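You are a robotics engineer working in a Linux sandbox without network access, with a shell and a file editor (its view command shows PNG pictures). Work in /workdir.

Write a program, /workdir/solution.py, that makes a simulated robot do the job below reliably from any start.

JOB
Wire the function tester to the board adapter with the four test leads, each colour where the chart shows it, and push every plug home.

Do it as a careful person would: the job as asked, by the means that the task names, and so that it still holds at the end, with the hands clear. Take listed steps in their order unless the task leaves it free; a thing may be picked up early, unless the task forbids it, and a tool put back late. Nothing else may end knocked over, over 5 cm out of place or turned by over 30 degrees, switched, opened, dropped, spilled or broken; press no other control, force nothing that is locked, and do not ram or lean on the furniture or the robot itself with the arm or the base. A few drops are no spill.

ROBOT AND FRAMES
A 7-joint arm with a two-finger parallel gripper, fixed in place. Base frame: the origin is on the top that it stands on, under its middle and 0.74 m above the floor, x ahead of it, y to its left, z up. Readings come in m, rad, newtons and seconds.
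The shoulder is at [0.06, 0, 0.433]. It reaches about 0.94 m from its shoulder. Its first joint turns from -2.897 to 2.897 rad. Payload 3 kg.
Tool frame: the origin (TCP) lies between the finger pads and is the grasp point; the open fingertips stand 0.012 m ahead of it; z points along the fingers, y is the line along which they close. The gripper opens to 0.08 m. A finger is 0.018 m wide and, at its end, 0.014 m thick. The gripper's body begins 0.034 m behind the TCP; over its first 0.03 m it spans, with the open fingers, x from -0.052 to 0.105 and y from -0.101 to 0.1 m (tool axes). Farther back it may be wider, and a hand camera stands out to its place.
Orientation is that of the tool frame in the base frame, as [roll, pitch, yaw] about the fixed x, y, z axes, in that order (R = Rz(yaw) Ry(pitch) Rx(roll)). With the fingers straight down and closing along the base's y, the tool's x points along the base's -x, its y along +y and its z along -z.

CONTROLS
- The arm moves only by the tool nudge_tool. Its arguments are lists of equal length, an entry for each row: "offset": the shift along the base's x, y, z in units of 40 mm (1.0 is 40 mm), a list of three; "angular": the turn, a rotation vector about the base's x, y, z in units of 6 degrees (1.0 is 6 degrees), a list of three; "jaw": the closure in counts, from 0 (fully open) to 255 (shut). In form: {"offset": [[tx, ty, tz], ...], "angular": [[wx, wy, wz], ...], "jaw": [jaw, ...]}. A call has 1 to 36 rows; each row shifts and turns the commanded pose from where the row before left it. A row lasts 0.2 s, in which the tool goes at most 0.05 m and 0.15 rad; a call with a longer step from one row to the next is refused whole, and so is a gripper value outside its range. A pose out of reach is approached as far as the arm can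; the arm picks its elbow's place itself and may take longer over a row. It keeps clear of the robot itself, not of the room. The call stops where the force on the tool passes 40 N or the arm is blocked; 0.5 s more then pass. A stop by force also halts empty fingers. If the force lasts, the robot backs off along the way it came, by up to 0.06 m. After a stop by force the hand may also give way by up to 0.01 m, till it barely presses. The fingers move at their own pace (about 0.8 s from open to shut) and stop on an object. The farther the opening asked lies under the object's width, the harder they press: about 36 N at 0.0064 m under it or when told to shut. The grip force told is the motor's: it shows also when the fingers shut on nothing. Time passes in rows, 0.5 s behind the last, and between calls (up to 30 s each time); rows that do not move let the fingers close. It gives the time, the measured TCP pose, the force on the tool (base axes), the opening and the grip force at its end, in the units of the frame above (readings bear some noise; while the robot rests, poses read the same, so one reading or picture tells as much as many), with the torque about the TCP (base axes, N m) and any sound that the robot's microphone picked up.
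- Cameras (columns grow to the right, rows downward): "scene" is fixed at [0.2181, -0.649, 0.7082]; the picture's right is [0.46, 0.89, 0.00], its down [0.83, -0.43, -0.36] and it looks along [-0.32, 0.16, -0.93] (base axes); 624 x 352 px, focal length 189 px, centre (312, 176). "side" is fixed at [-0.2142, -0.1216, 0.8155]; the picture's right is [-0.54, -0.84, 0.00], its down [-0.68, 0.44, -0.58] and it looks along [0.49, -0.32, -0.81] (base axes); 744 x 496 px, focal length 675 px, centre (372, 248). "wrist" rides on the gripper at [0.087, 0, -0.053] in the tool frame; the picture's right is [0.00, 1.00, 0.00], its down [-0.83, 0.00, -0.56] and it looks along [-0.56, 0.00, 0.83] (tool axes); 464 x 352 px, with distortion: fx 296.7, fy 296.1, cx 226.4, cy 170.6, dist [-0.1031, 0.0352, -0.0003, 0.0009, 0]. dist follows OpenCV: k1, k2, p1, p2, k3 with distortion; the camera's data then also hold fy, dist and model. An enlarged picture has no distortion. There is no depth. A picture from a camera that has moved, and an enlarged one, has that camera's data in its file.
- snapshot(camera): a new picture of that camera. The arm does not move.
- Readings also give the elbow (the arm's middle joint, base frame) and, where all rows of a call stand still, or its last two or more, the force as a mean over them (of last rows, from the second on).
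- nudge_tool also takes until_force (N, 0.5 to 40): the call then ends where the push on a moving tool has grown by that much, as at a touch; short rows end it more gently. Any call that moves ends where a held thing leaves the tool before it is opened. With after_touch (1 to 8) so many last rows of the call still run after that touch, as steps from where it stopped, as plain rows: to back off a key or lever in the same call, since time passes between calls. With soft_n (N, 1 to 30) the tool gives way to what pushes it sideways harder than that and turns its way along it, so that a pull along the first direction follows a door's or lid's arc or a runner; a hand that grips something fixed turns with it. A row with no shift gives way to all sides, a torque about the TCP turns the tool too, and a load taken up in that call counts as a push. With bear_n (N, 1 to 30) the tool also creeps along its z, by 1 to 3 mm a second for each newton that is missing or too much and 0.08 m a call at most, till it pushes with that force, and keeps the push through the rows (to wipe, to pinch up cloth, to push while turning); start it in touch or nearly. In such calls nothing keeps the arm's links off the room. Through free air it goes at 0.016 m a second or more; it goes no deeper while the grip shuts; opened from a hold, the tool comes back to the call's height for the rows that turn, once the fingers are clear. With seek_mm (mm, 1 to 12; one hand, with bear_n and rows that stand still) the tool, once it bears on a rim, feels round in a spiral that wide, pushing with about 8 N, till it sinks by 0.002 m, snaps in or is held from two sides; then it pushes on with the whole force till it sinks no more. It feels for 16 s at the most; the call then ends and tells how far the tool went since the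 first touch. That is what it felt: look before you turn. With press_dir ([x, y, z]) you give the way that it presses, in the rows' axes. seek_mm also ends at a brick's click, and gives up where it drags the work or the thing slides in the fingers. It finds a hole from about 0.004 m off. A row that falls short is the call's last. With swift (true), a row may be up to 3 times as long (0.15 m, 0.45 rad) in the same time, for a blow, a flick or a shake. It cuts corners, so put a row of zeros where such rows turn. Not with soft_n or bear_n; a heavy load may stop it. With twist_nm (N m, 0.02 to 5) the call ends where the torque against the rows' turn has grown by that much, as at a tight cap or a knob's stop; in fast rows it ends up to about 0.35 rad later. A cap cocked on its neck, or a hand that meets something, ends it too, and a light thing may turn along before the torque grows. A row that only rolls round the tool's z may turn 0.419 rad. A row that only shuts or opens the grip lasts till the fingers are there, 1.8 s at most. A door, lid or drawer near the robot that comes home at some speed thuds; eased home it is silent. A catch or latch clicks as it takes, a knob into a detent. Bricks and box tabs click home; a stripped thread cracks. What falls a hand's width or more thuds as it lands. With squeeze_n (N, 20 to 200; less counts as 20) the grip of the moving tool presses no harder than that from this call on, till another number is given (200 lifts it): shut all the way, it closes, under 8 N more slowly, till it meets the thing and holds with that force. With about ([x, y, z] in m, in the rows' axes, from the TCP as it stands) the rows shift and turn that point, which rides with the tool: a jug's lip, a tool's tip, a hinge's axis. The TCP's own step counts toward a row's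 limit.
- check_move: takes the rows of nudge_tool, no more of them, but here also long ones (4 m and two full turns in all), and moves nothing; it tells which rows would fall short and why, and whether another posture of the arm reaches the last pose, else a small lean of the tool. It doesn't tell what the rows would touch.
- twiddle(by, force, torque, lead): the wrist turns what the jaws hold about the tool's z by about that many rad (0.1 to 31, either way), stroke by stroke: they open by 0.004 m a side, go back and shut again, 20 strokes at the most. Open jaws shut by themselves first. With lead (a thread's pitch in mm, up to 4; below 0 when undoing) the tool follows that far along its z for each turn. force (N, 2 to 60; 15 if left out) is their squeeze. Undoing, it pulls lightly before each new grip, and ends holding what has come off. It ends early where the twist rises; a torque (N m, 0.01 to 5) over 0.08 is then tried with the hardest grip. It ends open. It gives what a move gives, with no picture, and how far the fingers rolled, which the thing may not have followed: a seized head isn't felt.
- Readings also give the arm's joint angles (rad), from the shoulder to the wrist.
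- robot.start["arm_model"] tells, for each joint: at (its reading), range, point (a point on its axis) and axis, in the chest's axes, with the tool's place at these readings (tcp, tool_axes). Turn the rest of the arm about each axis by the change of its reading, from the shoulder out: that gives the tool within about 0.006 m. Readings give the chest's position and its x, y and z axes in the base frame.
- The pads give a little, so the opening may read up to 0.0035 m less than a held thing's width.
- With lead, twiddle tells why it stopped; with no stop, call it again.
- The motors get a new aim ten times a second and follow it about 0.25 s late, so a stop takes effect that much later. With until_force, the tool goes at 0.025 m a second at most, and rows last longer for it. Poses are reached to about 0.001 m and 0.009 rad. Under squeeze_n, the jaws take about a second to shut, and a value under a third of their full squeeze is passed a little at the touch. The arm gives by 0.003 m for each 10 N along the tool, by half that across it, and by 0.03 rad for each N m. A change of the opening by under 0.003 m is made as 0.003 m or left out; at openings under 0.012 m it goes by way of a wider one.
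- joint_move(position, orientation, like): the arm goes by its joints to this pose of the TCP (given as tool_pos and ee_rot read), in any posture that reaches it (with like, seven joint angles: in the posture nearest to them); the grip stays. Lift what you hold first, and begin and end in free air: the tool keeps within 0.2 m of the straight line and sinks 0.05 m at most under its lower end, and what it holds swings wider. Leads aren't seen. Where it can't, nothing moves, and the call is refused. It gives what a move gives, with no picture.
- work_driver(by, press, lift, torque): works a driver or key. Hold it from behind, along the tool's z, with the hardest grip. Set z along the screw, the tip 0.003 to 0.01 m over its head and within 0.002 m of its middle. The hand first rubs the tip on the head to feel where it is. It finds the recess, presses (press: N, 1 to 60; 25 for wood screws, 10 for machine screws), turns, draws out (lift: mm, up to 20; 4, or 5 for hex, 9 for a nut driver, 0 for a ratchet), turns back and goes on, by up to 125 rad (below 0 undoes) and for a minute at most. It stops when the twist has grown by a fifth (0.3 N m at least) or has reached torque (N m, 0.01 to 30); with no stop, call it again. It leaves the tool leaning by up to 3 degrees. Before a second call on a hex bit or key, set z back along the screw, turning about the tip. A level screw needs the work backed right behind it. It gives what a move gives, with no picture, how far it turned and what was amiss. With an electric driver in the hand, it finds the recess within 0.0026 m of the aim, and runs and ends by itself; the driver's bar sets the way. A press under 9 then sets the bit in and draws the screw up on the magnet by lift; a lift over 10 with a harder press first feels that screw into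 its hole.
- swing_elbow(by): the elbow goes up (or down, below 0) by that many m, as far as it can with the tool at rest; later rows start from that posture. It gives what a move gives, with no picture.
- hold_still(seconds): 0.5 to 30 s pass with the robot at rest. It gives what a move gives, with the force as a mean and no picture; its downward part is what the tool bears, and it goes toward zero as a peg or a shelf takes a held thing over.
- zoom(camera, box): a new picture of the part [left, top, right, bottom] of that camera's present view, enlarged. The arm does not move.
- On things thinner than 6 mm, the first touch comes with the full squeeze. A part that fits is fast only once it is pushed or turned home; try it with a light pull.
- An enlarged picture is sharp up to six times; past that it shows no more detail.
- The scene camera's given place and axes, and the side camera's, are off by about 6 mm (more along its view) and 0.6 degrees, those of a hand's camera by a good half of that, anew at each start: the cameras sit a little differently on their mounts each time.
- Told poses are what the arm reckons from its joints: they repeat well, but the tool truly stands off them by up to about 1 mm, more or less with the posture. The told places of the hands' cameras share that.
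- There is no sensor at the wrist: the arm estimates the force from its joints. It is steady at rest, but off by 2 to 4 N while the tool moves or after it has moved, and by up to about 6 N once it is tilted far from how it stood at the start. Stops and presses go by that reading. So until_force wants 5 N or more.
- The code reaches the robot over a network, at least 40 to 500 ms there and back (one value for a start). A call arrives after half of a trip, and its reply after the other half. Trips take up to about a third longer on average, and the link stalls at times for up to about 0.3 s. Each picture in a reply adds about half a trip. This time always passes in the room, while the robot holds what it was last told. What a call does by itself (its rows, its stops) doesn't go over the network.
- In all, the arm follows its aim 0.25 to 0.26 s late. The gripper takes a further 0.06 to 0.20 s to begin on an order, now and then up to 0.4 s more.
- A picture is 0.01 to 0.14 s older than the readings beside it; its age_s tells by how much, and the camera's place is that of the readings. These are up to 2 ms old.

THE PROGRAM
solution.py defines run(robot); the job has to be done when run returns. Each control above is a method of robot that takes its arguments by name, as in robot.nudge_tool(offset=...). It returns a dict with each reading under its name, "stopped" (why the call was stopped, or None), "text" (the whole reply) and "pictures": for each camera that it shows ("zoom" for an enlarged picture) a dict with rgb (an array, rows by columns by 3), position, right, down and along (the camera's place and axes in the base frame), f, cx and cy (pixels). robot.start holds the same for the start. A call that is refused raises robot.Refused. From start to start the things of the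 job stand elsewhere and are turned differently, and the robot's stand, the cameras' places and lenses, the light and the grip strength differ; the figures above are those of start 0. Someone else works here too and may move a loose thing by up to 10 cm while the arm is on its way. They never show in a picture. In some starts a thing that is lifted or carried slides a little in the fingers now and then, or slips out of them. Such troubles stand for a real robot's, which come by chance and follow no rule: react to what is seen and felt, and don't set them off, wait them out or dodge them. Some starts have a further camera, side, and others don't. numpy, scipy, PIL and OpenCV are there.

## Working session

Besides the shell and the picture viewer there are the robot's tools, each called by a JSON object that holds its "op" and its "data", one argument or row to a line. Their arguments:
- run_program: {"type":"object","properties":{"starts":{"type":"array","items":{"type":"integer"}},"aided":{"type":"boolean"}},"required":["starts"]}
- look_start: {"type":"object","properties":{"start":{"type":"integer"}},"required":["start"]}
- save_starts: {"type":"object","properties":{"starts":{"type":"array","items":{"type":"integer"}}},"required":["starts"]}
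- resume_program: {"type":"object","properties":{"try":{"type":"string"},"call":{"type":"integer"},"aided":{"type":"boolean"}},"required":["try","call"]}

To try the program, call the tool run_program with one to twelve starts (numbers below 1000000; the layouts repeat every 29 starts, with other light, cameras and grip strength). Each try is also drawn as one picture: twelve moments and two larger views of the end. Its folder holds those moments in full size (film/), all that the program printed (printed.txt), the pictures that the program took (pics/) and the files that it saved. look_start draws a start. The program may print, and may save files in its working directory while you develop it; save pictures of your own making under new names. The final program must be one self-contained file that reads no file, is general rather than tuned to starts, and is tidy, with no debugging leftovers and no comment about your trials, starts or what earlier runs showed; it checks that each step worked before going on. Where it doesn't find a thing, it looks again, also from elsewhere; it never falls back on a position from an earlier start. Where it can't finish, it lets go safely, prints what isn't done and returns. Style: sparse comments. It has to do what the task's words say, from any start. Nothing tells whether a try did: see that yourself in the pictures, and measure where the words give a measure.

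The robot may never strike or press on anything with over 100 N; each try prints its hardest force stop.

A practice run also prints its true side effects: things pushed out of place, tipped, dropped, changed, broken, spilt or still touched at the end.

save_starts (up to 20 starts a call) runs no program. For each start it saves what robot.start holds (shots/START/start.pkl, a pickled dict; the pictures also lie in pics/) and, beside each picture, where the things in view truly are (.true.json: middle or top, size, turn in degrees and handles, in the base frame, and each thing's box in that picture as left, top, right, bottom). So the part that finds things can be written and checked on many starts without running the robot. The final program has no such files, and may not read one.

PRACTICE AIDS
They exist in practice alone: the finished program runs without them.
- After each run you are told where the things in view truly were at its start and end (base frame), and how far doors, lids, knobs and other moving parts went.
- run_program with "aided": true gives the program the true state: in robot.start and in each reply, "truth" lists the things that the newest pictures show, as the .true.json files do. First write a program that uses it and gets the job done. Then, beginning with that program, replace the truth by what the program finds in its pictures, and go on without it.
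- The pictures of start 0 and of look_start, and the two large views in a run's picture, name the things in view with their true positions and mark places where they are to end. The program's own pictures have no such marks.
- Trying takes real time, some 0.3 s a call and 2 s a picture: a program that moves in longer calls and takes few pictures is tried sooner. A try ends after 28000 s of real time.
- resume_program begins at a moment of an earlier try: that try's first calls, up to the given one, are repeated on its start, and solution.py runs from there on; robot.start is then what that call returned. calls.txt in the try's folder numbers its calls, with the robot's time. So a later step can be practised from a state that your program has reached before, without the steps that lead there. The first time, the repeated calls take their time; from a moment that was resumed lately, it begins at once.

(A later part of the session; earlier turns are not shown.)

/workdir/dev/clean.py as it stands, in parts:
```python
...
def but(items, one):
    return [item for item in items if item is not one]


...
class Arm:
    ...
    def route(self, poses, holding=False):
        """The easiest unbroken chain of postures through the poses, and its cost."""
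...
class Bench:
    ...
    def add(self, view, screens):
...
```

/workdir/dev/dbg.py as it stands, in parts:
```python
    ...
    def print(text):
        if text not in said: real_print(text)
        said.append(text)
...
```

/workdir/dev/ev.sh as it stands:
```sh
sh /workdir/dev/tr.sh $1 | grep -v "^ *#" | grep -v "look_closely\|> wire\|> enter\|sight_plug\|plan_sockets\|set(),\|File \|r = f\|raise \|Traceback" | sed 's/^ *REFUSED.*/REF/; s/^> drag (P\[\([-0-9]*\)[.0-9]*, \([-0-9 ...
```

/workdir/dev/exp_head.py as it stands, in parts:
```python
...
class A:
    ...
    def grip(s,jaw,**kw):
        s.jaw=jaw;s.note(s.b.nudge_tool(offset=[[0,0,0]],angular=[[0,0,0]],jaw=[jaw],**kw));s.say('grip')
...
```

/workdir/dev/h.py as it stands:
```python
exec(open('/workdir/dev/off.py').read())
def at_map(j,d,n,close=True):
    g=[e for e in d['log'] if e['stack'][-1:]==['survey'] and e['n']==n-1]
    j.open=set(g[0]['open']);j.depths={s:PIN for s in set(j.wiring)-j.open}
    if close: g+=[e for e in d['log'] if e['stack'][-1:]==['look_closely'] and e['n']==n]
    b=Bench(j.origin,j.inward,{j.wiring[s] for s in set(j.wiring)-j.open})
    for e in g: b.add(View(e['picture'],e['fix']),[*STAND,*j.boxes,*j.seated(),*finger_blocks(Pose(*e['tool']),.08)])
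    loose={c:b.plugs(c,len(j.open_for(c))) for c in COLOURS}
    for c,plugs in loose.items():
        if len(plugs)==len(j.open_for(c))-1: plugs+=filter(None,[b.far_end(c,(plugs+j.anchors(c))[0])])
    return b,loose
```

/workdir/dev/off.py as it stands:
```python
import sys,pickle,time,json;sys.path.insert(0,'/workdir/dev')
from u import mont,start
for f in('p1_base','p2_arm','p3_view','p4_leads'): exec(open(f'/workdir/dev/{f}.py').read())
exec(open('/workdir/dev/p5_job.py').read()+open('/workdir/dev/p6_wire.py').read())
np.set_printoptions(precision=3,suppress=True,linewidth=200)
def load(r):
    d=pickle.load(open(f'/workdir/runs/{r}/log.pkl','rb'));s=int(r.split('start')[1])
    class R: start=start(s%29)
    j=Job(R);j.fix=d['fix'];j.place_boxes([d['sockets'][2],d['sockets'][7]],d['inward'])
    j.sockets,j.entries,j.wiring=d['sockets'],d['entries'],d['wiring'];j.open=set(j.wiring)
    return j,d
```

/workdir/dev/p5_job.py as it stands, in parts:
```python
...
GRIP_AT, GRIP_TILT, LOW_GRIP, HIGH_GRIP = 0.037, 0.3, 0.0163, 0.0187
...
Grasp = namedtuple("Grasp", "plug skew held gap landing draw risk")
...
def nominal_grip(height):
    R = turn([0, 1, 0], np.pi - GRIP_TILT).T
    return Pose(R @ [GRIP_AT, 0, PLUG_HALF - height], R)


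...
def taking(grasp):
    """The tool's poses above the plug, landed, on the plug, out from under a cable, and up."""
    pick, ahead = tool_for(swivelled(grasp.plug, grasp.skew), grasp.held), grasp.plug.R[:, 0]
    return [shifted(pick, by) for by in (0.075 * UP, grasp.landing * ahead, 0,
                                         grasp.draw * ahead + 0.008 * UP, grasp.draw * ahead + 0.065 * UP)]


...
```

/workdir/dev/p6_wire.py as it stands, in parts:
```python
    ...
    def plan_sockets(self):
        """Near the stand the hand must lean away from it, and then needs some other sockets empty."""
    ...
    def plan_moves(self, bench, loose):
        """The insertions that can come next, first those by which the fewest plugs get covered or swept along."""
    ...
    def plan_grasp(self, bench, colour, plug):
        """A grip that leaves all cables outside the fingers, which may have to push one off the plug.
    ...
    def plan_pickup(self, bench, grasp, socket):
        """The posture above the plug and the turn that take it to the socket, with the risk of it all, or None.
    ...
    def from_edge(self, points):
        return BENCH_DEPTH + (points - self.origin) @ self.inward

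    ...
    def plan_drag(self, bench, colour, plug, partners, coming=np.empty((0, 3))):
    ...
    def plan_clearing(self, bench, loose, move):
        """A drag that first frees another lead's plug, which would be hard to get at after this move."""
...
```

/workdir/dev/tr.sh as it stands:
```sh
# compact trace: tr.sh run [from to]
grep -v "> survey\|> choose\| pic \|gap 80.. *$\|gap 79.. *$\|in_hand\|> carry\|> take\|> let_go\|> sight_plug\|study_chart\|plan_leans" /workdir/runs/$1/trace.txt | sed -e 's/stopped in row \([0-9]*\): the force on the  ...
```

{"op": "run_program", "data": {
  "starts": [120,121,122,123,124,125,126,127,128,129,130,131]
}}

```text
start 120: the program ran to its end; ended at 1083 s after 686 calls; force stops 0; side effects: none; picture: runs/032_start120/film.png
truly, at the start (base frame, m): red test lead middle [0.213, -0.578, 0.003]; red test plug middle [0.2, -0.423, 0.007], turned -12.0 degrees; red test plug middle [0.298, -0.463, 0.007], turned -16.0 degrees; black test lead middle [0.023, -0.329, 0.003]; black test plug middle [0.08, -0.19, 0.007], turned -44.0 degrees; black test plug middle [0.16, -0.266, 0.007], turned -44.0 degrees; yellow test lead middle [0.276, -0.658, 0.004]; yellow test plug middle [0.343, -0.523, 0.007], turned -46.0 degrees; yellow test plug middle [0.409, -0.598, 0.007], turned -45.0 degrees; blue test lead middle [0.232, -0.428, 0.003]; blue test plug middle [0.275, -0.284, 0.007], turned -38.0 degrees; blue test plug middle [0.362, -0.352, 0.007], turned -38.0 degrees
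truly, at the end (base frame, m): red test lead middle [0.256, -0.377, 0.015]; red test plug middle [0.222, -0.181, 0.036], turned -45.0 degrees; red test plug middle [0.442, -0.4, 0.036], turned -45.0 degrees; black test lead middle [0.301, -0.406, 0.022]; black test plug middle [0.498, -0.456, 0.036], turned -45.0 degrees; black test plug middle [0.251, -0.209, 0.036], turned -45.0 degrees; yellow test lead middle [0.288, -0.409, 0.022]; yellow test plug middle [0.413, -0.372, 0.036], turned -45.0 degrees; yellow test plug middle [0.307, -0.266, 0.036], turned -45.0 degrees; blue test lead middle [0.336, -0.453, 0.023]; blue test plug middle [0.526, -0.485, 0.036], turned -45.0 degrees; blue test plug middle [0.336, -0.294, 0.036], turned 135.0 degrees; wiring chart middle [0.544, -0.17, 0.133], turned -44.0 degrees
Trying again: no way was found for the plug.
Done: all plugs are home.
END open set() time 1082.0 calls 686 setbacks 3 drags 6

start 121: the program ran to its end; ended at 804 s after 504 calls; force stops 0; side effects: none; picture: runs/032_start121/film.png
truly, at the start (base frame, m): red test lead middle [0.124, -0.488, 0.003]; red test plug middle [0.228, -0.379, 0.007], turned -65.0 degrees; red test plug middle [0.274, -0.479, 0.007], turned -65.0 degrees; black test lead middle [0.057, -0.334, 0.003]; black test plug middle [0.079, -0.185, 0.007], turned -30.0 degrees; black test plug middle [0.175, -0.24, 0.007], turned -30.0 degrees; yellow test lead middle [0.251, -0.572, 0.003]; yellow test plug middle [0.37, -0.466, 0.007], turned -83.0 degrees; yellow test plug middle [0.384, -0.575, 0.007], turned -83.0 degrees; blue test lead middle [0.183, -0.394, 0.003]; blue test plug middle [0.224, -0.249, 0.007], turned -37.0 degrees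; blue test plug middle [0.312, -0.316, 0.007], turned -37.0 degrees
truly, at the end (base frame, m): red test lead middle [0.246, -0.364, 0.02]; red test plug middle [0.222, -0.181, 0.036], turned -45.0 degrees; red test plug middle [0.442, -0.4, 0.036], turned -45.0 degrees; black test lead middle [0.299, -0.408, 0.017]; black test plug middle [0.251, -0.209, 0.036], turned -45.0 degrees; black test plug middle [0.498, -0.456, 0.036], turned -46.0 degrees; yellow test lead middle [0.294, -0.434, 0.016]; yellow test plug middle [0.307, -0.266, 0.036], turned -45.0 degrees; yellow test plug middle [0.413, -0.372, 0.036], turned -45.0 degrees; blue test lead middle [0.341, -0.453, 0.017]; blue test plug middle [0.526, -0.485, 0.036], turned -45.0 degrees; blue test plug middle [0.335, -0.294, 0.036], turned 134.0 degrees; wiring chart middle [0.506, -0.137, 0.133], turned -46.0 degrees
Done: all plugs are home.
END open set() time 803.4 calls 504 setbacks 1 drags 2

start 122: the program ran to its end; ended at 857 s after 493 calls; force stops 0; side effects: none; picture: runs/032_start122/film.png
truly, at the start (base frame, m): red test lead middle [0.635, -0.232, 0.004]; red test plug middle [0.52, -0.135, 0.007], turned 28.0 degrees; red test plug middle [0.617, -0.083, 0.007], turned 28.0 degrees; black test lead middle [0.253, -0.193, 0.003]; black test plug middle [0.171, -0.068, 0.007], turned 12.0 degrees; black test plug middle [0.278, -0.045, 0.007], turned 12.0 degrees; yellow test lead middle [0.702, -0.27, 0.002]; yellow test plug middle [0.603, -0.158, 0.007], turned 20.0 degrees; yellow test plug middle [0.706, -0.12, 0.007], turned 20.0 degrees; blue test lead middle [0.521, -0.167, 0.004]; blue test plug middle [0.416, -0.06, 0.007], turned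 24.0 degrees; blue test plug middle [0.516, -0.016, 0.007], turned 24.0 degrees; wiring chart middle [0.491, 0.262, 0.133], turned 0.0 degrees
truly, at the end (base frame, m): red test lead middle [0.446, -0.07, 0.029]; red test plug middle [0.285, 0.029, 0.036], turned 0.0 degrees; red test plug middle [0.595, 0.029, 0.036], turned -1.0 degrees; black test lead middle [0.492, -0.073, 0.048]; black test plug middle [0.675, 0.029, 0.036], turned -1.0 degrees; black test plug middle [0.325, 0.029, 0.036], turned 0.0 degrees; yellow test lead middle [0.476, -0.087, 0.032]; yellow test plug middle [0.405, 0.029, 0.036], turned -1.0 degrees; yellow test plug middle [0.555, 0.029, 0.036], turned 0.0 degrees; blue test lead middle [0.57, -0.094, 0.017]; blue test plug middle [0.445, 0.029, 0.036], turned 0.0 degrees; blue test plug middle [0.715, 0.029, 0.036], turned -1.0 degrees; wiring chart middle [0.491, 0.262, 0.133], turned 0.0 degrees
Done: all plugs are home.
END open set() time 856.2 calls 493 setbacks 1 drags 2

start 123: the program ran to its end; ended at 757 s after 457 calls; force stops 0; side effects: none; picture: runs/032_start123/film.png
truly, at the start (base frame, m): red test lead middle [0.195, -0.558, 0.004]; red test plug middle [0.217, -0.41, 0.007], turned -28.0 degrees; red test plug middle [0.313, -0.464, 0.007], turned -30.0 degrees; black test lead middle [0.054, -0.392, 0.003]; black test plug middle [0.064, -0.242, 0.007], turned -25.0 degrees; black test plug middle [0.163, -0.288, 0.007], turned -25.0 degrees; yellow test lead middle [0.358, -0.701, 0.003]; yellow test plug middle [0.419, -0.564, 0.007], turned -45.0 degrees; yellow test plug middle [0.496, -0.642, 0.007], turned -45.0 degrees; blue test lead middle [0.206, -0.486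, 0.003]; blue test plug middle [0.225, -0.337, 0.007], turned -29.0 degrees; blue test plug middle [0.322, -0.39, 0.007], turned -29.0 degrees
truly, at the end (base frame, m): red test lead middle [0.259, -0.379, 0.017]; red test plug middle [0.222, -0.181, 0.036], turned -45.0 degrees; red test plug middle [0.442, -0.4, 0.036], turned -45.0 degrees; black test lead middle [0.304, -0.407, 0.017]; black test plug middle [0.498, -0.456, 0.036], turned -45.0 degrees; black test plug middle [0.251, -0.209, 0.036], turned -45.0 degrees; yellow test lead middle [0.269, -0.42, 0.015]; yellow test plug middle [0.307, -0.266, 0.036], turned -45.0 degrees; yellow test plug middle [0.413, -0.372, 0.036], turned -45.0 degrees; blue test lead middle [0.329, -0.438, 0.017]; blue test plug middle [0.336, -0.294, 0.036], turned -45.0 degrees; blue test plug middle [0.526, -0.485, 0.036], turned -45.0 degrees; wiring chart middle [0.538, -0.155, 0.133], turned -45.0 degrees
Done: all plugs are home.
END open set() time 756.5 calls 457 setbacks 1 drags 1

start 124: the program ran to its end; ended at 807 s after 503 calls; force stops 0; side effects: none; picture: runs/032_start124/film.png
truly, at the start (base frame, m): red test lead middle [0.244, -0.332, 0.003]; red test plug middle [0.104, -0.387, 0.007], turned 90.0 degrees; red test plug middle [0.104, -0.277, 0.007], turned 90.0 degrees; black test lead middle [0.292, -0.681, 0.003]; black test plug middle [0.144, -0.711, 0.007], turned 80.0 degrees; black test plug middle [0.164, -0.603, 0.007], turned 80.0 degrees; yellow test lead middle [0.355, -0.16, 0.003]; yellow test plug middle [0.211, -0.202, 0.007], turned 85.0 degrees; yellow test plug middle [0.22, -0.093, 0.007], turned 85.0 degrees; blue test lead middle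 [0.248, -0.488, 0.003]; blue test plug middle [0.104, -0.533, 0.007], turned 86.0 degrees; blue test plug middle [0.112, -0.423, 0.007], turned 86.0 degrees; wiring chart middle [-0.165, -0.398, 0.133], turned 92.0 degrees
truly, at the end (base frame, m): red test lead middle [0.18, -0.442, 0.018]; red test plug middle [0.07, -0.615, 0.036], turned 90.0 degrees; red test plug middle [0.071, -0.305, 0.036], turned 90.0 degrees; black test lead middle [0.173, -0.406, 0.024]; black test plug middle [0.071, -0.225, 0.036], turned 90.0 degrees; black test plug middle [0.07, -0.575, 0.036], turned 90.0 degrees; yellow test lead middle [0.206, -0.413, 0.013]; yellow test plug middle [0.07, -0.495, 0.036], turned 90.0 degrees; yellow test plug middle [0.07, -0.345, 0.036], turned 90.0 degrees; blue test lead middle [0.194, -0.322, 0.015]; blue test plug middle [0.07, -0.455, 0.036], turned 90.0 degrees; blue test plug middle [0.07, -0.185, 0.036], turned 90.0 degrees; wiring chart middle [-0.165, -0.398, 0.133], turned 92.0 degrees
Done: all plugs are home.
END open set() time 806.4 calls 503 setbacks 1 drags 2

start 125: the program ran to its end; ended at 697 s after 443 calls; force stops 0; side effects: none; picture: runs/032_start125/film.png
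truly, at the start (base frame, m): red test lead middle [0.26, -0.293, 0.003]; red test plug middle [0.142, -0.384, 0.007], turned 107.0 degrees; red test plug middle [0.109, -0.279, 0.007], turned 105.0 degrees; black test lead middle [0.258, -0.685, 0.003]; black test plug middle [0.131, -0.765, 0.007], turned 101.0 degrees; black test plug middle [0.11, -0.657, 0.007], turned 101.0 degrees; yellow test lead middle [0.301, -0.249, 0.004]; yellow test plug middle [0.167, -0.319, 0.007], turned 95.0 degrees; yellow test plug middle [0.157, -0.209, 0.007], turned 96.0 degrees; blue test lead middle [0.29, -0.463, 0.003]; blue test plug middle [0.184, -0.569, 0.007], turned 114.0 degrees; blue test plug middle [0.14, -0.468, 0.007], turned 114.0 degrees; wiring chart middle [-0.166, -0.402, 0.133], turned 90.0 degrees
truly, at the end (base frame, m): red test lead middle [0.176, -0.436, 0.017]; red test plug middle [0.071, -0.615, 0.036], turned 90.0 degrees; red test plug middle [0.071, -0.305, 0.036], turned 90.0 degrees; black test lead middle [0.177, -0.399, 0.024]; black test plug middle [0.071, -0.575, 0.036], turned 90.0 degrees; black test plug middle [0.071, -0.225, 0.036], turned 90.0 degrees; yellow test lead middle [0.206, -0.437, 0.017]; yellow test plug middle [0.071, -0.495, 0.036], turned 90.0 degrees; yellow test plug middle [0.071, -0.345, 0.036], turned 90.0 degrees; blue test lead middle [0.174, -0.352, 0.022]; blue test plug middle [0.071, -0.185, 0.036], turned 89.0 degrees; blue test plug middle [0.071, -0.455, 0.036], turned 90.0 degrees; wiring chart middle [-0.166, -0.402, 0.133], turned 90.0 degrees
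Done: all plugs are home.
END open set() time 696.6 calls 443 setbacks 1 drags 0

start 126: the program ran to its end; ended at 1080 s after 583 calls; force stops 0; side effects: none; picture: runs/032_start126/film.png
truly, at the start (base frame, m): red test lead middle [0.151, -0.521, 0.003]; red test plug middle [0.237, -0.397, 0.007], turned -57.0 degrees; red test plug middle [0.297, -0.49, 0.007], turned -60.0 degrees; black test lead middle [0.087, -0.307, 0.003]; black test plug middle [0.107, -0.157, 0.007], turned -29.0 degrees; black test plug middle [0.203, -0.21, 0.007], turned -29.0 degrees; yellow test lead middle [0.325, -0.657, 0.003]; yellow test plug middle [0.428, -0.548, 0.007], turned -64.0 degrees; yellow test plug middle [0.475, -0.647, 0.007], turned -64.0 degrees; blue test lead middle [0.21, -0.497, 0.004]; blue test plug middle [0.22, -0.347, 0.007], turned -25.0 degrees; blue test plug middle [0.319, -0.394, 0.007], turned -25.0 degrees; wiring chart middle [0.576, -0.194, 0.133], turned -46.0 degrees
truly, at the end (base frame, m): red test lead middle [0.267, -0.38, 0.017]; red test plug middle [0.222, -0.181, 0.036], turned -45.0 degrees; red test plug middle [0.442, -0.4, 0.036], turned -45.0 degrees; black test lead middle [0.298, -0.406, 0.017]; black test plug middle [0.251, -0.209, 0.036], turned -45.0 degrees; black test plug middle [0.498, -0.456, 0.036], turned -45.0 degrees; yellow test lead middle [0.261, -0.413, 0.015]; yellow test plug middle [0.307, -0.266, 0.036], turned -45.0 degrees; yellow test plug middle [0.413, -0.372, 0.036], turned -45.0 degrees; blue test lead middle [0.341, -0.474, 0.013]; blue test plug middle [0.336, -0.294, 0.036], turned -45.0 degrees; blue test plug middle [0.526, -0.485, 0.036],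 turned -45.0 degrees; wiring chart middle [0.576, -0.194, 0.133], turned -46.0 degrees
Done: all plugs are home.
END open set() time 1078.8 calls 583 setbacks 1 drags 5

start 127: the program ran to its end; ended at 1494 s after 982 calls; force stops 0; side effects: none; picture: runs/032_start127/film.png
truly, at the start (base frame, m): red test lead middle [0.276, -0.532, 0.003]; red test plug middle [0.348, -0.404, 0.007], turned -65.0 degrees; red test plug middle [0.393, -0.504, 0.007], turned -65.0 degrees; black test lead middle [0.07, -0.448, 0.003]; black test plug middle [0.148, -0.319, 0.007], turned -52.0 degrees; black test plug middle [0.215, -0.407, 0.007], turned -53.0 degrees; yellow test lead middle [0.319, -0.701, 0.003]; yellow test plug middle [0.304, -0.552, 0.007], turned -15.0 degrees; yellow test plug middle [0.41, -0.582, 0.007], turned -16.0 degrees; blue test lead middle [0.18, -0.421, 0.003]; blue test plug middle [0.225, -0.278, 0.007], turned -39.0 degrees; blue test plug middle [0.311, -0.347, 0.007], turned -39.0 degrees
truly, at the end (base frame, m): red test lead middle [0.279, -0.363, 0.015]; red test plug middle [0.222, -0.181, 0.036], turned -45.0 degrees; red test plug middle [0.442, -0.4, 0.036], turned -45.0 degrees; black test lead middle [0.306, -0.395, 0.025]; black test plug middle [0.251, -0.209, 0.036], turned -55.0 degrees; black test plug middle [0.498, -0.456, 0.036], turned -45.0 degrees; yellow test lead middle [0.269, -0.42, 0.015]; yellow test plug middle [0.307, -0.265, 0.036], turned -45.0 degrees; yellow test plug middle [0.413, -0.372, 0.036], turned -45.0 degrees; blue test lead middle [0.357, -0.449, 0.013]; blue test plug middle [0.526, -0.485, 0.036], turned -45.0 degrees; blue test plug middle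 [0.335, -0.294, 0.036], turned -45.0 degrees; wiring chart middle [0.517, -0.142, 0.133], turned -46.0 degrees
Trying again: the pin did not find the socket.
Trying again: the cable was not drawn all the way.
Done: all plugs are home.
END open set() time 1494.0 calls 982 setbacks 4 drags 207

start 128: the program ran to its end; ended at 874 s after 602 calls; force stops 0; side effects: none; picture: runs/032_start128/film.png
truly, at the start (base frame, m): red test lead middle [0.23, -0.598, 0.003]; red test plug middle [0.251, -0.45, 0.007], turned -30.0 degrees; red test plug middle [0.347, -0.504, 0.007], turned -30.0 degrees; black test lead middle [0.081, -0.355, 0.004]; black test plug middle [0.089, -0.205, 0.007], turned -30.0 degrees; black test plug middle [0.192, -0.251, 0.007], turned -24.0 degrees; yellow test lead middle [0.368, -0.671, 0.003]; yellow test plug middle [0.446, -0.542, 0.007], turned -52.0 degrees; yellow test plug middle [0.513, -0.629, 0.007], turned -52.0 degrees; blue test lead middle [0.04, -0.354, 0.004]; blue test plug middle [0.13, -0.236, 0.007], turned -57.0 degrees; blue test plug middle [0.188, -0.325, 0.007], turned -58.0 degrees; wiring chart middle [0.547, -0.16, 0.133], turned -45.0 degrees
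truly, at the end (base frame, m): red test lead middle [0.256, -0.375, 0.018]; red test plug middle [0.222, -0.181, 0.036], turned -45.0 degrees; red test plug middle [0.442, -0.4, 0.036], turned -45.0 degrees; black test lead middle [0.302, -0.409, 0.021]; black test plug middle [0.498, -0.456, 0.036], turned 135.0 degrees; black test plug middle [0.251, -0.209, 0.036], turned 135.0 degrees; yellow test lead middle [0.279, -0.404, 0.017]; yellow test plug middle [0.307, -0.265, 0.036], turned -45.0 degrees; yellow test plug middle [0.413, -0.372, 0.036], turned -45.0 degrees; blue test lead middle [0.346, -0.463, 0.029]; blue test plug middle [0.526, -0.485, 0.036], turned -45.0 degrees; blue test plug middle [0.335, -0.294, 0.036], turned -45.0 degrees; wiring chart middle [0.547, -0.16, 0.133], turned -45.0 degrees
Trying again: no way was found for the plug.
Done: all plugs are home.
END open set() time 874.2 calls 602 setbacks 2 drags 102

start 129: the program ran to its end; ended at 861 s after 587 calls; force stops 0; side effects: none; picture: runs/032_start129/film.png
truly, at the start (base frame, m): red test lead middle [0.259, -0.523, 0.003]; red test plug middle [0.33, -0.39, 0.007], turned -50.0 degrees; red test plug middle [0.402, -0.474, 0.007], turned -50.0 degrees; black test lead middle [0.046, -0.413, 0.003]; black test plug middle [0.136, -0.292, 0.007], turned -58.0 degrees; black test plug middle [0.193, -0.386, 0.007], turned -58.0 degrees; yellow test lead middle [0.371, -0.656, 0.003]; yellow test plug middle [0.469, -0.542, 0.007], turned -62.0 degrees; yellow test plug middle [0.521, -0.64, 0.007], turned -62.0 degrees; blue test lead middle [0.065, -0.334, 0.004]; blue test plug middle [0.148, -0.21, 0.007], turned -55.0 degrees;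 blue test plug middle [0.211, -0.3, 0.007], turned -55.0 degrees
truly, at the end (base frame, m): red test lead middle [0.269, -0.379, 0.014]; red test plug middle [0.222, -0.181, 0.036], turned -45.0 degrees; red test plug middle [0.442, -0.4, 0.036], turned -44.0 degrees; black test lead middle [0.297, -0.404, 0.018]; black test plug middle [0.251, -0.209, 0.036], turned -45.0 degrees; black test plug middle [0.498, -0.456, 0.036], turned -45.0 degrees; yellow test lead middle [0.263, -0.413, 0.014]; yellow test plug middle [0.307, -0.266, 0.036], turned -45.0 degrees; yellow test plug middle [0.413, -0.372, 0.036], turned -45.0 degrees; blue test lead middle [0.338, -0.471, 0.014]; blue test plug middle [0.336, -0.294, 0.036], turned -45.0 degrees; blue test plug middle [0.526, -0.485, 0.036], turned -45.0 degrees; wiring chart middle [0.553, -0.176, 0.133], turned -45.0 degrees
Trying again: the pin did not find the socket.
Done: all plugs are home.
END open set() time 860.6 calls 587 setbacks 2 drags 4

start 130: the program ran to its end; ended at 2596 s after 1559 calls; force stops 0; side effects: none; picture: runs/032_start130/film.png
truly, at the start (base frame, m): red test lead middle [0.306, -0.263, 0.003]; red test plug middle [0.18, -0.345, 0.007], turned 102.0 degrees; red test plug middle [0.158, -0.238, 0.007], turned 101.0 degrees; black test lead middle [0.264, -0.613, 0.003]; black test plug middle [0.167, -0.728, 0.007], turned 118.0 degrees; black test plug middle [0.115, -0.631, 0.007], turned 118.0 degrees; yellow test lead middle [0.244, -0.208, 0.004]; yellow test plug middle [0.1, -0.167, 0.007], turned 53.0 degrees; yellow test plug middle [0.167, -0.079, 0.007], turned 52.0 degrees; blue test lead middle [0.311, -0.466, 0.003];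 blue test plug middle [0.193, -0.559, 0.007], turned 107.0 degrees; blue test plug middle [0.161, -0.454, 0.007], turned 107.0 degrees
truly, at the end (base frame, m): red test lead middle [0.203, -0.438, 0.012]; red test plug middle [0.07, -0.615, 0.036], turned 90.0 degrees; red test plug middle [0.285, -0.266, 0.007], turned -164.0 degrees; black test lead middle [0.165, -0.407, 0.011]; black test plug middle [0.079, -0.245, 0.008], turned -127.0 degrees; black test plug middle [0.165, -0.596, 0.013], turned 53.0 degrees; yellow test lead middle [0.213, -0.402, 0.016]; yellow test plug middle [0.153, -0.283, 0.013], turned -112.0 degrees; yellow test plug middle [0.111, -0.36, 0.007], turned -106.0 degrees; blue test lead middle [0.209, -0.328, 0.016]; blue test plug middle [0.3, -0.467, 0.009], turned 32.0 degrees; blue test plug middle [0.072, -0.185, 0.036], turned 90.0 degrees; wiring chart middle [-0.169, -0.395, 0.133], turned 89.0 degrees
Trying again: the cable was not drawn all the way.
Trying again: no plug can be taken or drawn free.
Trying again: the pin did not find the socket.
Trying again: the fingers did not get round the plug.
Traceback (most recent call last):
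  File "solution.py", line 1576, in g
    r = f(self, *a, **k)
  File "solution.py", line 1508, in wire
    raise GiveUp("no more headway was made")
<run_path>.GiveUp: no more headway was made

Stopping: no more headway was made.
Not done: black in 0V, blue in MES, yellow in A, red in B, black in D.
END open {1, 6, 5, 4, 8} time 2596.0 calls 1559 setbacks 10 drags 918

start 131: the program ran to its end; ended at 881 s after 485 calls; force stops 0; side effects: none; picture: runs/032_start131/film.png
truly, at the start (base frame, m): red test lead middle [0.32, -0.58, 0.003]; red test plug middle [0.32, -0.444, 0.007], turned -10.0 degrees; red test plug middle [0.429, -0.463, 0.007], turned -10.0 degrees; black test lead middle [0.117, -0.404, 0.004]; black test plug middle [0.149, -0.257, 0.007], turned -33.0 degrees; black test plug middle [0.241, -0.318, 0.007], turned -33.0 degrees; yellow test lead middle [0.367, -0.697, 0.003]; yellow test plug middle [0.414, -0.554, 0.007], turned -39.0 degrees; yellow test plug middle [0.499, -0.624, 0.007], turned -39.0 degrees; blue test lead middle [0.178, -0.429, 0.003]; blue test plug middle [0.206, -0.281, 0.007], turned -32.0 degrees; blue test plug middle [0.299, -0.34, 0.007], turned -32.0 degrees
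truly, at the end (base frame, m): red test lead middle [0.245, -0.365, 0.015]; red test plug middle [0.222, -0.181, 0.036], turned -45.0 degrees; red test plug middle [0.442, -0.4, 0.036], turned -45.0 degrees; black test lead middle [0.298, -0.404, 0.016]; black test plug middle [0.251, -0.209, 0.036], turned -45.0 degrees; black test plug middle [0.498, -0.456, 0.036], turned -45.0 degrees; yellow test lead middle [0.26, -0.411, 0.017]; yellow test plug middle [0.307, -0.266, 0.036], turned -45.0 degrees; yellow test plug middle [0.413, -0.372, 0.036], turned -45.0 degrees; blue test lead middle [0.34, -0.469, 0.026]; blue test plug middle [0.526, -0.485, 0.036], turned -45.0 degrees; blue test plug middle [0.335, -0.294, 0.036], turned -45.0 degrees; wiring chart middle [0.532, -0.152, 0.133], turned -44.0 degrees
Done: all plugs are home.
END open set() time 880.4 calls 485 setbacks 1 drags 2
```

```bash
cd /workdir/dev && sh ev.sh 032_start130 | sed 's/depths.*//' | paste -sd'|'; echo; sh ev.sh 032_start120 | sed 's/depths.*//' | paste -sd'|'; echo;  sh ev.sh 032_start128 | sed 's/depths.*//' | paste -sd'|'; echo; sh ev.sh 032_start127 | sed 's/depths.*//' | paste -sd'|'; cat maps.py
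```

```text
| 1 drag 219,-120 by 0.129,-0.054 0 CLEARING x | 2 drag 138,-196 by 0.1,0.0 0 CLEARING x | 3 drag 228,-228 by -0.029,-0.069 0 CLEARING x | 4 con9 135,-459 0 | 5 con4 178,-573 0 | 6 con1 85,-642 0 | 7 con6 102,-304 0 h20.3 0.024,0,-0.03,0 | 8 con0 178,-350 0 h20.3 0.024,0,0.04,0 | 9 con8 137,-738 0 | 10 drag 309,-169 by 0.028,-0.011 0 | 11 drag 335,-184 by -0.0,-0.05 0 | 12 drag 337,-232 by -0.0,-0.05 0 | 13 drag 341,-277 by -0.0,-0.05 0 | 14 drag 351,-322 by -0.0,-0.05 0 | 15 drag 370,-315 by -0.035,-0.035 0 | 16 drag 363,-337 by -0.019,-0.046 0 | 17 drag 371,-360 by -0.029,-0.069 0 | 18 con3 378,-268 0 h22.6 0.024,0,-0.03,0 | 19 UNPLUG8 294,-275 ! no way was found for the plug | 20 drag 192,-282 by 0.129,-0.054 0 ! the cable was not drawn all the way | 21 drag 220,-289 by 0.075,0.0 0 ! the cable was not drawn all the way | 22 con5 232,-188 0 h20.3 0.024,0,0,3 | 23 UNPLUG6 290,-298 | 24 UNPLUG4 311,-483 | 25 UNPLUG5 292,-185 ! no way was found for the plug | 26 drag 126,-273 by -0.011,-0.028 0 | 27 drag 101,-280 by -0.011,-0.028 0 | 28 drag 95,-296 by 0.05,0.0 0 ! the cable was not drawn all the way | 29 UNPLUG3 183,-706 | 30 | 31 con4 335,-507 0 | 32 con3 176,-659 0 h20.3 0.024,0,0.04,0 ! the pin did not find the socket | 33 drag 107,-282 by 0.05,0.0 0 ! the cable was not drawn all the way | 34 con6 328,-278 0 h20.3 0.024,0,0.04,0 | 35 UNPLUG6 290,-298 | 36 con3 169,-660 0.2 h22.6 0.024,0,0.04,0 | 37 UNPLUG4 361,-451 | 38 UNPLUG1 324,-532 | 39 con5 102,-292 0 h20.3 0.024,-0.032,-0.03,0 ! the fingers did not get round the plug | 40 con5 102,-290 0 h22.6 0.018,0,0,2.5 | 41 > unplug (5,P[330.8, -216.4],yellow) ! no way was found for the plug | 42 drag 119,-289 by 0.021,-0.021 0 | 43 con8 177,-639 0 h20.3 0.024,0,0.04,0 ! the pin did not find the socket <run_path>.GiveUp: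 no more headway was made 

| 1 con5 366,-501 0 h20.3 0.024,0,-0.03,0 | 2 con9 295,-263 0 | 3 con1 182,-244 0 | 4 drag 291,-516 by 0.075,0.0 0 | 5 con6 402,-445 0 | 6 con8 104,-166 0.2 ! no way was found for the plug | 7 con8 98,-158 0 ! no way was found for the plug | 8 drag 57,-228 by -0.099,-0.099 0 | 9 con8 -76,-248 0 | 10 con3 498,-595 0 | 11 drag 341,-395 by -0.046,0.019 0 | 12 drag 262,-536 by -0.069,-0.029 0 CLEARING x | 13 drag 235,-543 by -0.075,0.0 0 CLEARING x | 14 drag 235,-445 by -0.092,-0.038 0 | 15 con4 138,-414 0 | 16 con0 224,-480 0 

| 1 con4 214,-312 0 h22.6 0.024,0,0,0 | 2 drag 174,-299 by 0.046,-0.019 0 CLEARING x | 3 con0 266,-423 0 | 4 con6 375,-501 0 | 5 con3 467,-528 0 | 6 con5 502,-615 0 h20.3 0.024,0,-0.03,0 | 7 con9 157,-220 0 h20.3 0.024,0,-0.03,0 ! no way was found for the plug | 8 con9 152,-215 0 | 9 con8 190,-358 0 h22.6 0.024,0,0,3 | 10 UNPLUG3 59,-364 | 11 drag 259,-327 by -0.029,-0.069 0 | 12 con1 242,-287 0 | 13 con3 7,-341 0 

| 1 con4 331,-323 0 | 2 drag 281,-639 by 0.071,-0.071 0 | 3 drag 312,-438 by 0.069,-0.029 0 CLEARING x | 4 drag 368,-552 by -0.054,0.129 0 CLEARING x | 5 drag 325,-594 by 0.038,-0.092 0 | 6 con9 245,-253 0 ! the pin did not find the socket | 7 drag 181,-530 by -0.071,0.071 0 CLEARING x | 8 con9 243,-247 0 | 9 con6 413,-356 0.2 h20.3 0.024,0,-0.03,0 ! the pin did not find the socket | 10 con1 168,-295 0 | 11 con0 408,-343 0 h20.3 0.024,0,-0.03,0 | 12 drag 254,-490 by -0.0,-0.075 0 | 13 con3 365,-586 0 | 14 con5 453,-578 0 | 15 con8 339,-575 0 | 16 UNPLUG1 120,-447 | 17 UNPLUG4 152,-526 | 18 con6 428,-427 0 h22.6 0.018,0,0,5.5 | 19 con1 110,-450 0 h20.3 0.024,0,0.04,0 REF+ | 20 drag 369,-513 by -0.092,-0.038 0 CLEARING x ! the cable was not drawn all the way | 21 con1 252,-224 0 h20.3 0.024,0,0,3 | 22 con4 195,-362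 0 h22.6 0.018,0,0.04,2.5 
import sys,cv2,numpy as np
sys.path.insert(0,'/workdir/dev')
from u import mont
r=sys.argv[1];L=[]
for k in sys.argv[2:]:
    im=cv2.imread(f'/workdir/runs/{r}/map{int(k):02d}.png')[50:470,100:940].copy();cv2.putText(im,k,(5,410),0,1,(0,0,0),2)
    L.append(cv2.resize(im,None,fx=.6,fy=.6,interpolation=cv2.INTER_AREA))
mont(L,3,'/workdir/v/m.png',rgb=False)
```

```bash
cd /workdir/dev && python maps.py 032_start130 1 4 6 7 9 10 14 18 19 20 21 22 23 24 25
```

```text
(no output)
```

View /workdir/v/m.png

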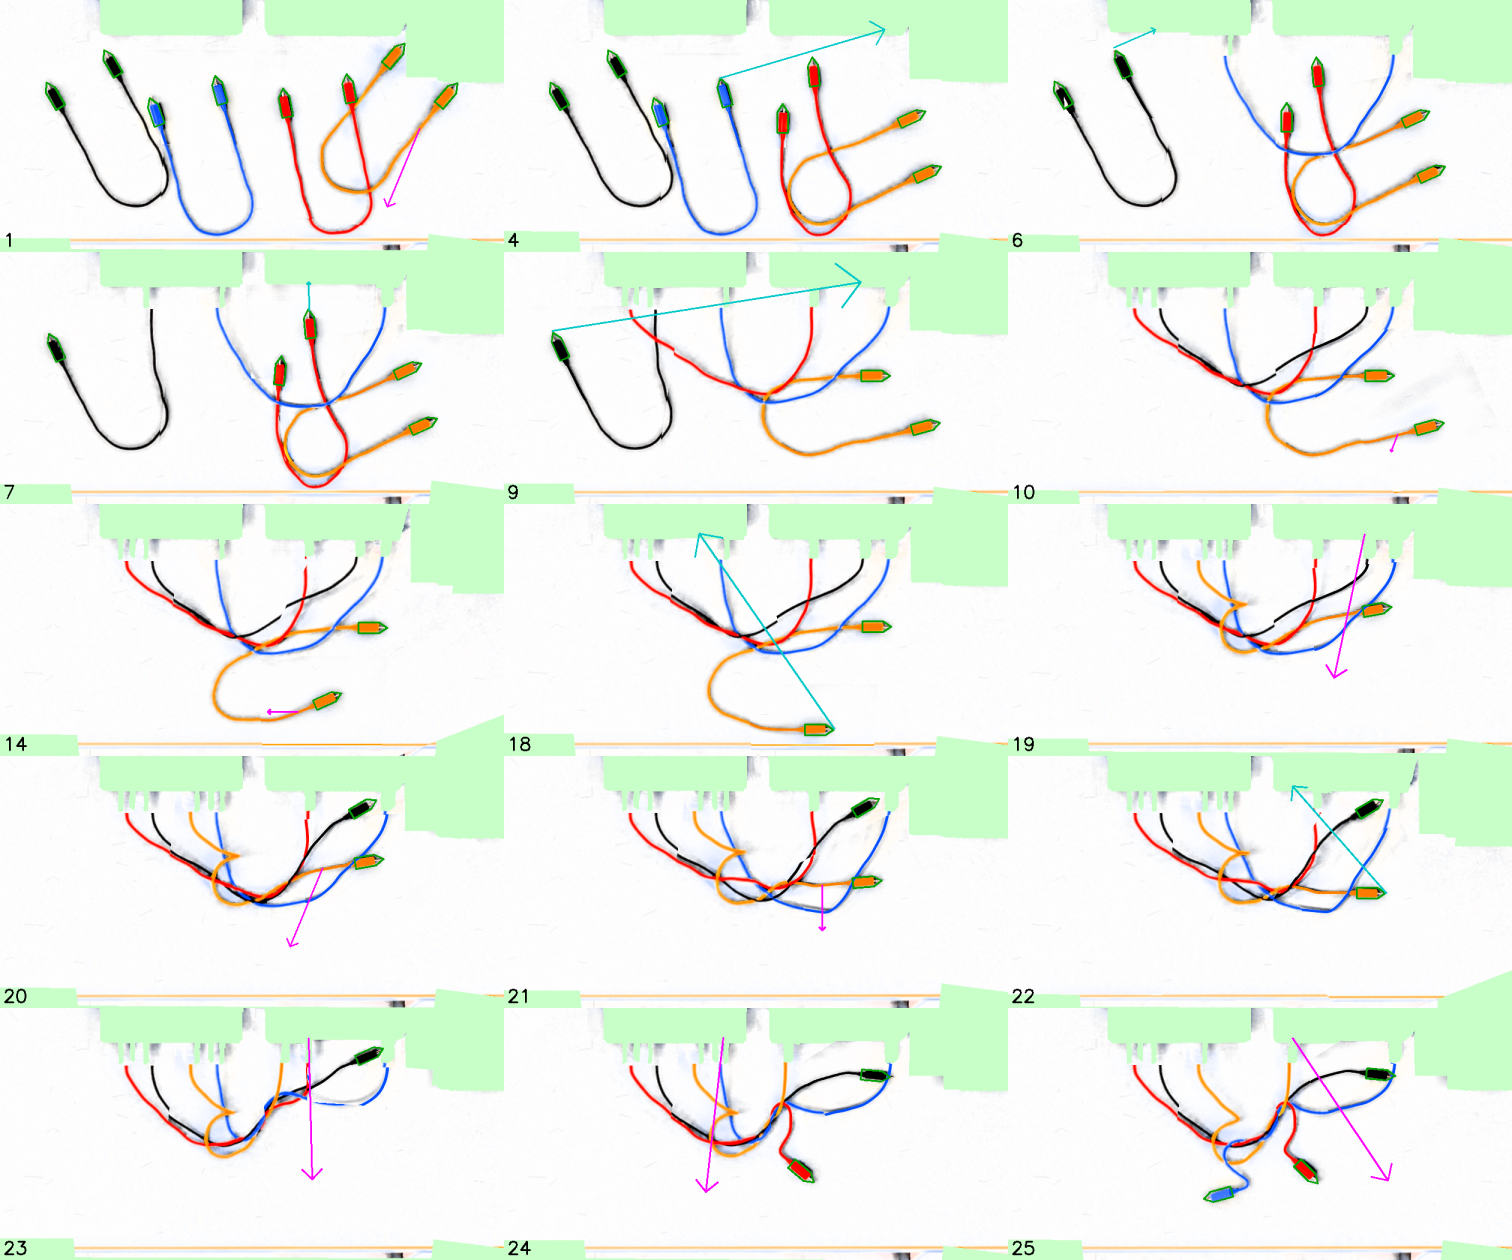

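```bash
cd /workdir/dev && cat > t14.py <<'P'
exec(open('/workdir/dev/h.py').read())
if __name__=='__main__' and len(sys.argv)>2:
  j,d=load(sys.argv[1]);j.plan_sockets()
  un=lambda p:np.round([(p-j.origin)@j.along,(p-j.origin)@j.inward],3).tolist()
  sd=lambda D:D and f'{D.cost:.1f} at {un(D.grip.p)} by {un(D.shift+j.origin)}'
  for n in map(int,sys.argv[2:]):
    b,loose=at_map(j,d,n);print('map',n,j.open)
    M=j.plan_moves(b,loose);seen=set();best=np.inf
    for C,m in M:
        if id(m.plug) in seen or C>best: continue
        seen.add(id(m.plug));c=j.wiring[m.socket];G=j.from_edge(m.plug.p)>0 and j.plan_grasp(b,c,m.plug)
        s=f'  {c} {un(m.plug.p)} ->{m.socket} cost {C:.2f} grasp {G and [round(float(x),4) for x in G if np.isscalar(x)]}'
        s+=f' route {j.arm.route(taking(Grasp(m.plug,0,nominal_grip(LOW_GRIP),.024,0,0,0)))[1]:.1f}'
        P=G and j.plan_pickup(b,G,m.socket); s+=f' pickup {P and np.round(P[1:],2)}'
        if P:
            best=min(best,C+P.risk);j.cleared=Counter();t=time.time();D=j.plan_clearing(b,loose,m);s+=f' CLEAR {sd(D)}'
        if not P or P.risk:
            D=j.plan_drag(b,c,m.plug,but(loose[c],m.plug));s+=f' drag {sd(D)}'
            if D: best=min(best,C+.7*D.cost)
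        print(s)
P
(python t14.py 032_start130 1 4 6 > /tmp/a & python t14.py 032_start130 7 9 10 11 > /tmp/b & python t14.py 032_start130 13 15 17 18 19 > /tmp/c; wait; cat /tmp/a /tmp/b /tmp/c); grep -n "no way" -B8 ../runs/032_start1{20,28,30}/trace.txt | cut -c24-200 | grep -v "pic\|look_cl" | head -70
```

```text
map 1 {0, 1, 3, 4, 5, 6, 8, 9}
  blue [-0.06, -0.08] ->4 cost 20.78 grasp [0.0, 0.024, 0.0, 0.0, 0.0] route 1.0 pickup [-0.26  0.  ] CLEAR 2.0 at [0.279, -0.165] by [-0.054, -0.129]
map 4 {0, 1, 3, 4, 5, 6, 8, 9}
  blue [-0.06, -0.08] ->9 cost 12.59 grasp [0.0, 0.024, 0.0, 0.0, 0.0] route 1.0 pickup [-0.26  0.  ] CLEAR None
map 6 {0, 1, 3, 5, 6, 8}
  black [-0.243, -0.03] ->1 cost 11.17 grasp [0.0, 0.024, 0.0, 0.0, 0.0] route 0.7 pickup [-0.44  0.  ] CLEAR None
map 7 {0, 3, 5, 6, 8}
  black [-0.339, -0.086] ->8 cost 11.49 grasp [0.0, 0.024, 0.0, 0.0, 0.0] route 0.7 pickup [-0.43  0.  ] CLEAR None
map 9 {8, 3, 5}
  black [-0.339, -0.082] ->8 cost 4.87 grasp [0.0, 0.024, 0.0, 0.0, 0.0] route 0.7 pickup [-0.43  0.  ] CLEAR None
map 10 {3, 5}
  yellow [0.306, -0.234] ->3 cost 5.87 grasp [0.0, 0.024, 0.0, 0.0, 0.0] route 1.7 pickup [-4.97  3.  ] CLEAR None drag 0.5 at [0.23, -0.254] by [-0.011, -0.028]
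map 11 {3, 5}
  yellow [0.225, -0.156] ->3 cost 4.23 grasp [0.0, 0.024, 0.0, 0.04, 0.0] route 2.1 pickup [-4.71  3.  ] CLEAR None drag 6.6 at [0.009, -0.232] by [0.129, -0.054]
  yellow [0.292, -0.262] ->3 cost 5.20 grasp [0.0, 0.024, 0.0, -0.03, 0.0] route 1.0 pickup [-4.97  3.  ] CLEAR None drag 0.6 at [0.215, -0.28] by [-0.05, 0.0]
map 13 {3, 5}
  yellow [0.198, -0.266] ->3 cost 3.80 grasp [0.0, 0.024, 0.0, 0.0, 0.0] route 0.4 pickup [-4.97  3.  ] CLEAR None drag 0.6 at [0.122, -0.286] by [-0.05, 0.0]
map 15 {3, 5}
  yellow [0.16, -0.296] ->3 cost 3.87 grasp [0.0, 0.024, 0.0, -0.03, 0.0] route 0.4 pickup [-4.97  3.  ] CLEAR None drag 0.6 at [0.084, -0.316] by [-0.035, 0.035]
map 17 {3, 5}
  yellow [0.154, -0.288] ->3 cost 3.88 grasp [0.0, 0.024, 0.0, 0.0, 0.0] route 0.4 pickup [-4.97  3.  ] CLEAR None drag 0.6 at [0.078, -0.309] by [-0.046, 0.019]
map 18 {3, 5}
  yellow [0.131, -0.324] ->3 cost 4.16 grasp [0.0, 0.024, 0.0, -0.03, 0.0] route 0.4 pickup [-4.71  0.  ] CLEAR None
map 19 {5}
  yellow [0.217, -0.121] ->5 cost 6.01 grasp None route 2.5 pickup None drag None
ace.txt-163-      < sight_plug (P[100.4, -168.8, 6.5],0.8981)
ace.txt-164-       #249 t371 nudge  [  76.7 -193.9   41.1] F [ 1.  -1.   2.6] gap 29.8  
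ace.txt-165-       #250 t373 nudge {'until_force': 8} [  76.9 -193.9   16.3] F [ 2.8 -1.8  2.6] gap 29.8  
ace.txt-166-       #251 t375 nudge  [  76.8 -193.7   16.1] F [ 2.6 -1.8  2.6] gap 12.2  
ace.txt-167-       #252 t376 nudge {'until_force': 12} [  76.7 -193.6   24.2] F [ 0.7 -2.7  0.9] gap 12.0  
ace.txt-168-       #253 t379 nudge {'until_force': 12} [  76.4 -193.2   81.5] F [ 1.3 -1.6  0.2] gap 12.0  
ace.txt-169-  > carry 
ace.txt:170:       ! no way was found for the plug [-1.527  0.621 -0.347  2.677 -2.084 -0.328 -0.784]

ace.txt-189-      < sight_plug (P[94.8, -163.0, 6.5],0.92)
ace.txt-190-       #283 t426 nudge  [  78.6 -192.5   41. ] F [ 0.8 -1.   3.2] gap 24.2  
ace.txt-191-       #284 t428 nudge {'until_force': 8} [  78.2 -191.8   15.9] F [ 0.  -2.9  3.3] gap 24.2  
ace.txt-192-       #285 t430 nudge  [  78.2 -191.8   15.8] F [ 0.1 -3.   3.3] gap 12.0  
ace.txt-193-       #286 t431 nudge {'until_force': 12} [  77.7 -191.8   23.7] F [ 0.6 -2.4  1.3] gap 12.0  
ace.txt-194-       #287 t434 nudge {'until_force': 12} [  77.8 -192.1   81.3] F [ 0.3 -1.6  0.9] gap 12.0  
ace.txt-195-  > carry 
ace.txt:196:       ! no way was found for the plug [-1.473  0.627 -0.38   2.679 -2.063 -0.34  -0.822]

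ace.txt-190-      < sight_plug (P[152.9, -220.3, 6.5],0.9605)
ace.txt-191-       #275 t390 nudge  [ 122.7 -238.4   40.9] F [0.1 0.1 4.8] gap 23.9  
ace.txt-192-       #276 t392 nudge {'until_force': 8} [ 122.5 -238.7   15.9] F [1.9 1.3 1.7] gap 23.9  
ace.txt-193-       #277 t394 nudge  [ 122.5 -238.7   15.9] F [1.9 1.2 1.7] gap 12.2  
ace.txt-194-       #278 t396 nudge {'until_force': 12} [  96.6 -254.2   23.5] F [0.2 1.  0.3] gap 12.2  
ace.txt-195-       #279 t399 nudge {'until_force': 12} [  96.9 -254.4   81.6] F [-0.2 -2.   0.6] gap 12.2  
ace.txt-196-  > carry 
ace.txt:197:       ! no way was found for the plug [-1.693  0.634 -0.161  2.546 -2.115 -0.351 -0.265]

ace.txt-408-     #635 t1096 nudge  [ 128.5 -247.   156.7] F [ 1.  -1.3  1.2] gap 19.9  
ace.txt-409-     #641 t1105 nudge  [  78.  -234.7   68.7] F [0.2 0.1 3.4] gap 19.9  
ace.txt-410-     #642 t1107 nudge {'until_force': 8} [  78.3 -227.2   46. ] F [ 1.2 -1.1  1.2] gap 19.9  
ace.txt-411-     #643 t1108 nudge  [  78.5 -227.6   46. ] F [ 1.  -3.1  0.8] gap 12.0  
ace.txt-412-     #644 t1112 nudge  [ 103.9 -227.6   45.4] F [ 0.8  0.3 -1.2] gap 12.0  ['heard: pop']
ace.txt-413-> let_go 
ace.txt-414-     #645 t1113 nudge  [ 104.  -227.4   79.6] F [ 3.3 -0.7 -2.1] gap 12.0  
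ace.txt-415-  > carry 
ace.txt:416:       ! no way was found for the plug [ 0.01   0.745 -0.791  2.796  1.143  0.559  1.148]

ace.txt-551-     #841 t1434 nudge  [  82.3 -262.7  156.4] F [ 0.7 -1.9 -0.1] gap 19.9  
ace.txt-552-     #844 t1437 nudge  [  78.3 -344.5   71.1] F [1.4 0.  0.8] gap 19.9  
ace.txt-553-     #845 t1439 nudge {'until_force': 8} [  78.3 -344.6   45.4] F [ 1.2 -0.4  2.6] gap 19.9  
ace.txt-554-     #846 t1440 nudge  [  78.3 -344.8   45.5] F [ 1.4 -1.5  1.9] gap 12.2  
ace.txt-555-     #847 t1443 nudge  [ 103.9 -344.5   45.2] F [ 0.1 -1.5  0. ] gap 12.2  ['heard: pop']
ace.txt-556-> let_go 
ace.txt-557-     #848 t1445 nudge  [ 104.2 -344.5   79.2] F [ 1.6 -0.6 -1.3] gap 12.2  
ace.txt-558-  > carry 
ace.txt:559:       ! no way was found for the plug [-0.52   0.632 -0.532  2.688  0.726  0.084  1.421]

ace.txt-996-       #1467 t2441 nudge  [ 150.3 -694.4  343.3] F [-0.6 -0.3 -0.1] gap 20.6  
ace.txt-997-       #1470 t2445 nudge  [  82.9 -344.5   70.8] F [0.1 0.9 2.1] gap 20.6  
ace.txt-998-       #1471 t2447 nudge {'until_force': 8} [  82.8 -344.3   45.4] F [-1.2 -1.2  0.1] gap 20.6  
ace.txt-999-       #1472 t2448 nudge  [  82.9 -344.8   45.6] F [-1.  -3.2  0.4] gap 12.2  
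ace.txt-1000-       #1473 t2451 nudge  [ 103.6 -344.6   45.5] F [-0.1 -0.9  1.1] gap 12.2  
ace.txt-1001-> let_go 
ace.txt-1002-     #1474 t2452 nudge  [ 102.9 -345.1   79.7] F [ 1.8  0.4 -1.7] gap 12.2  
ace.txt-1003-  > carry 
ace.txt:1004:       ! no way was found for the plug [-0.553  0.618 -0.522  2.698  0.646  0.066  1.482]
```

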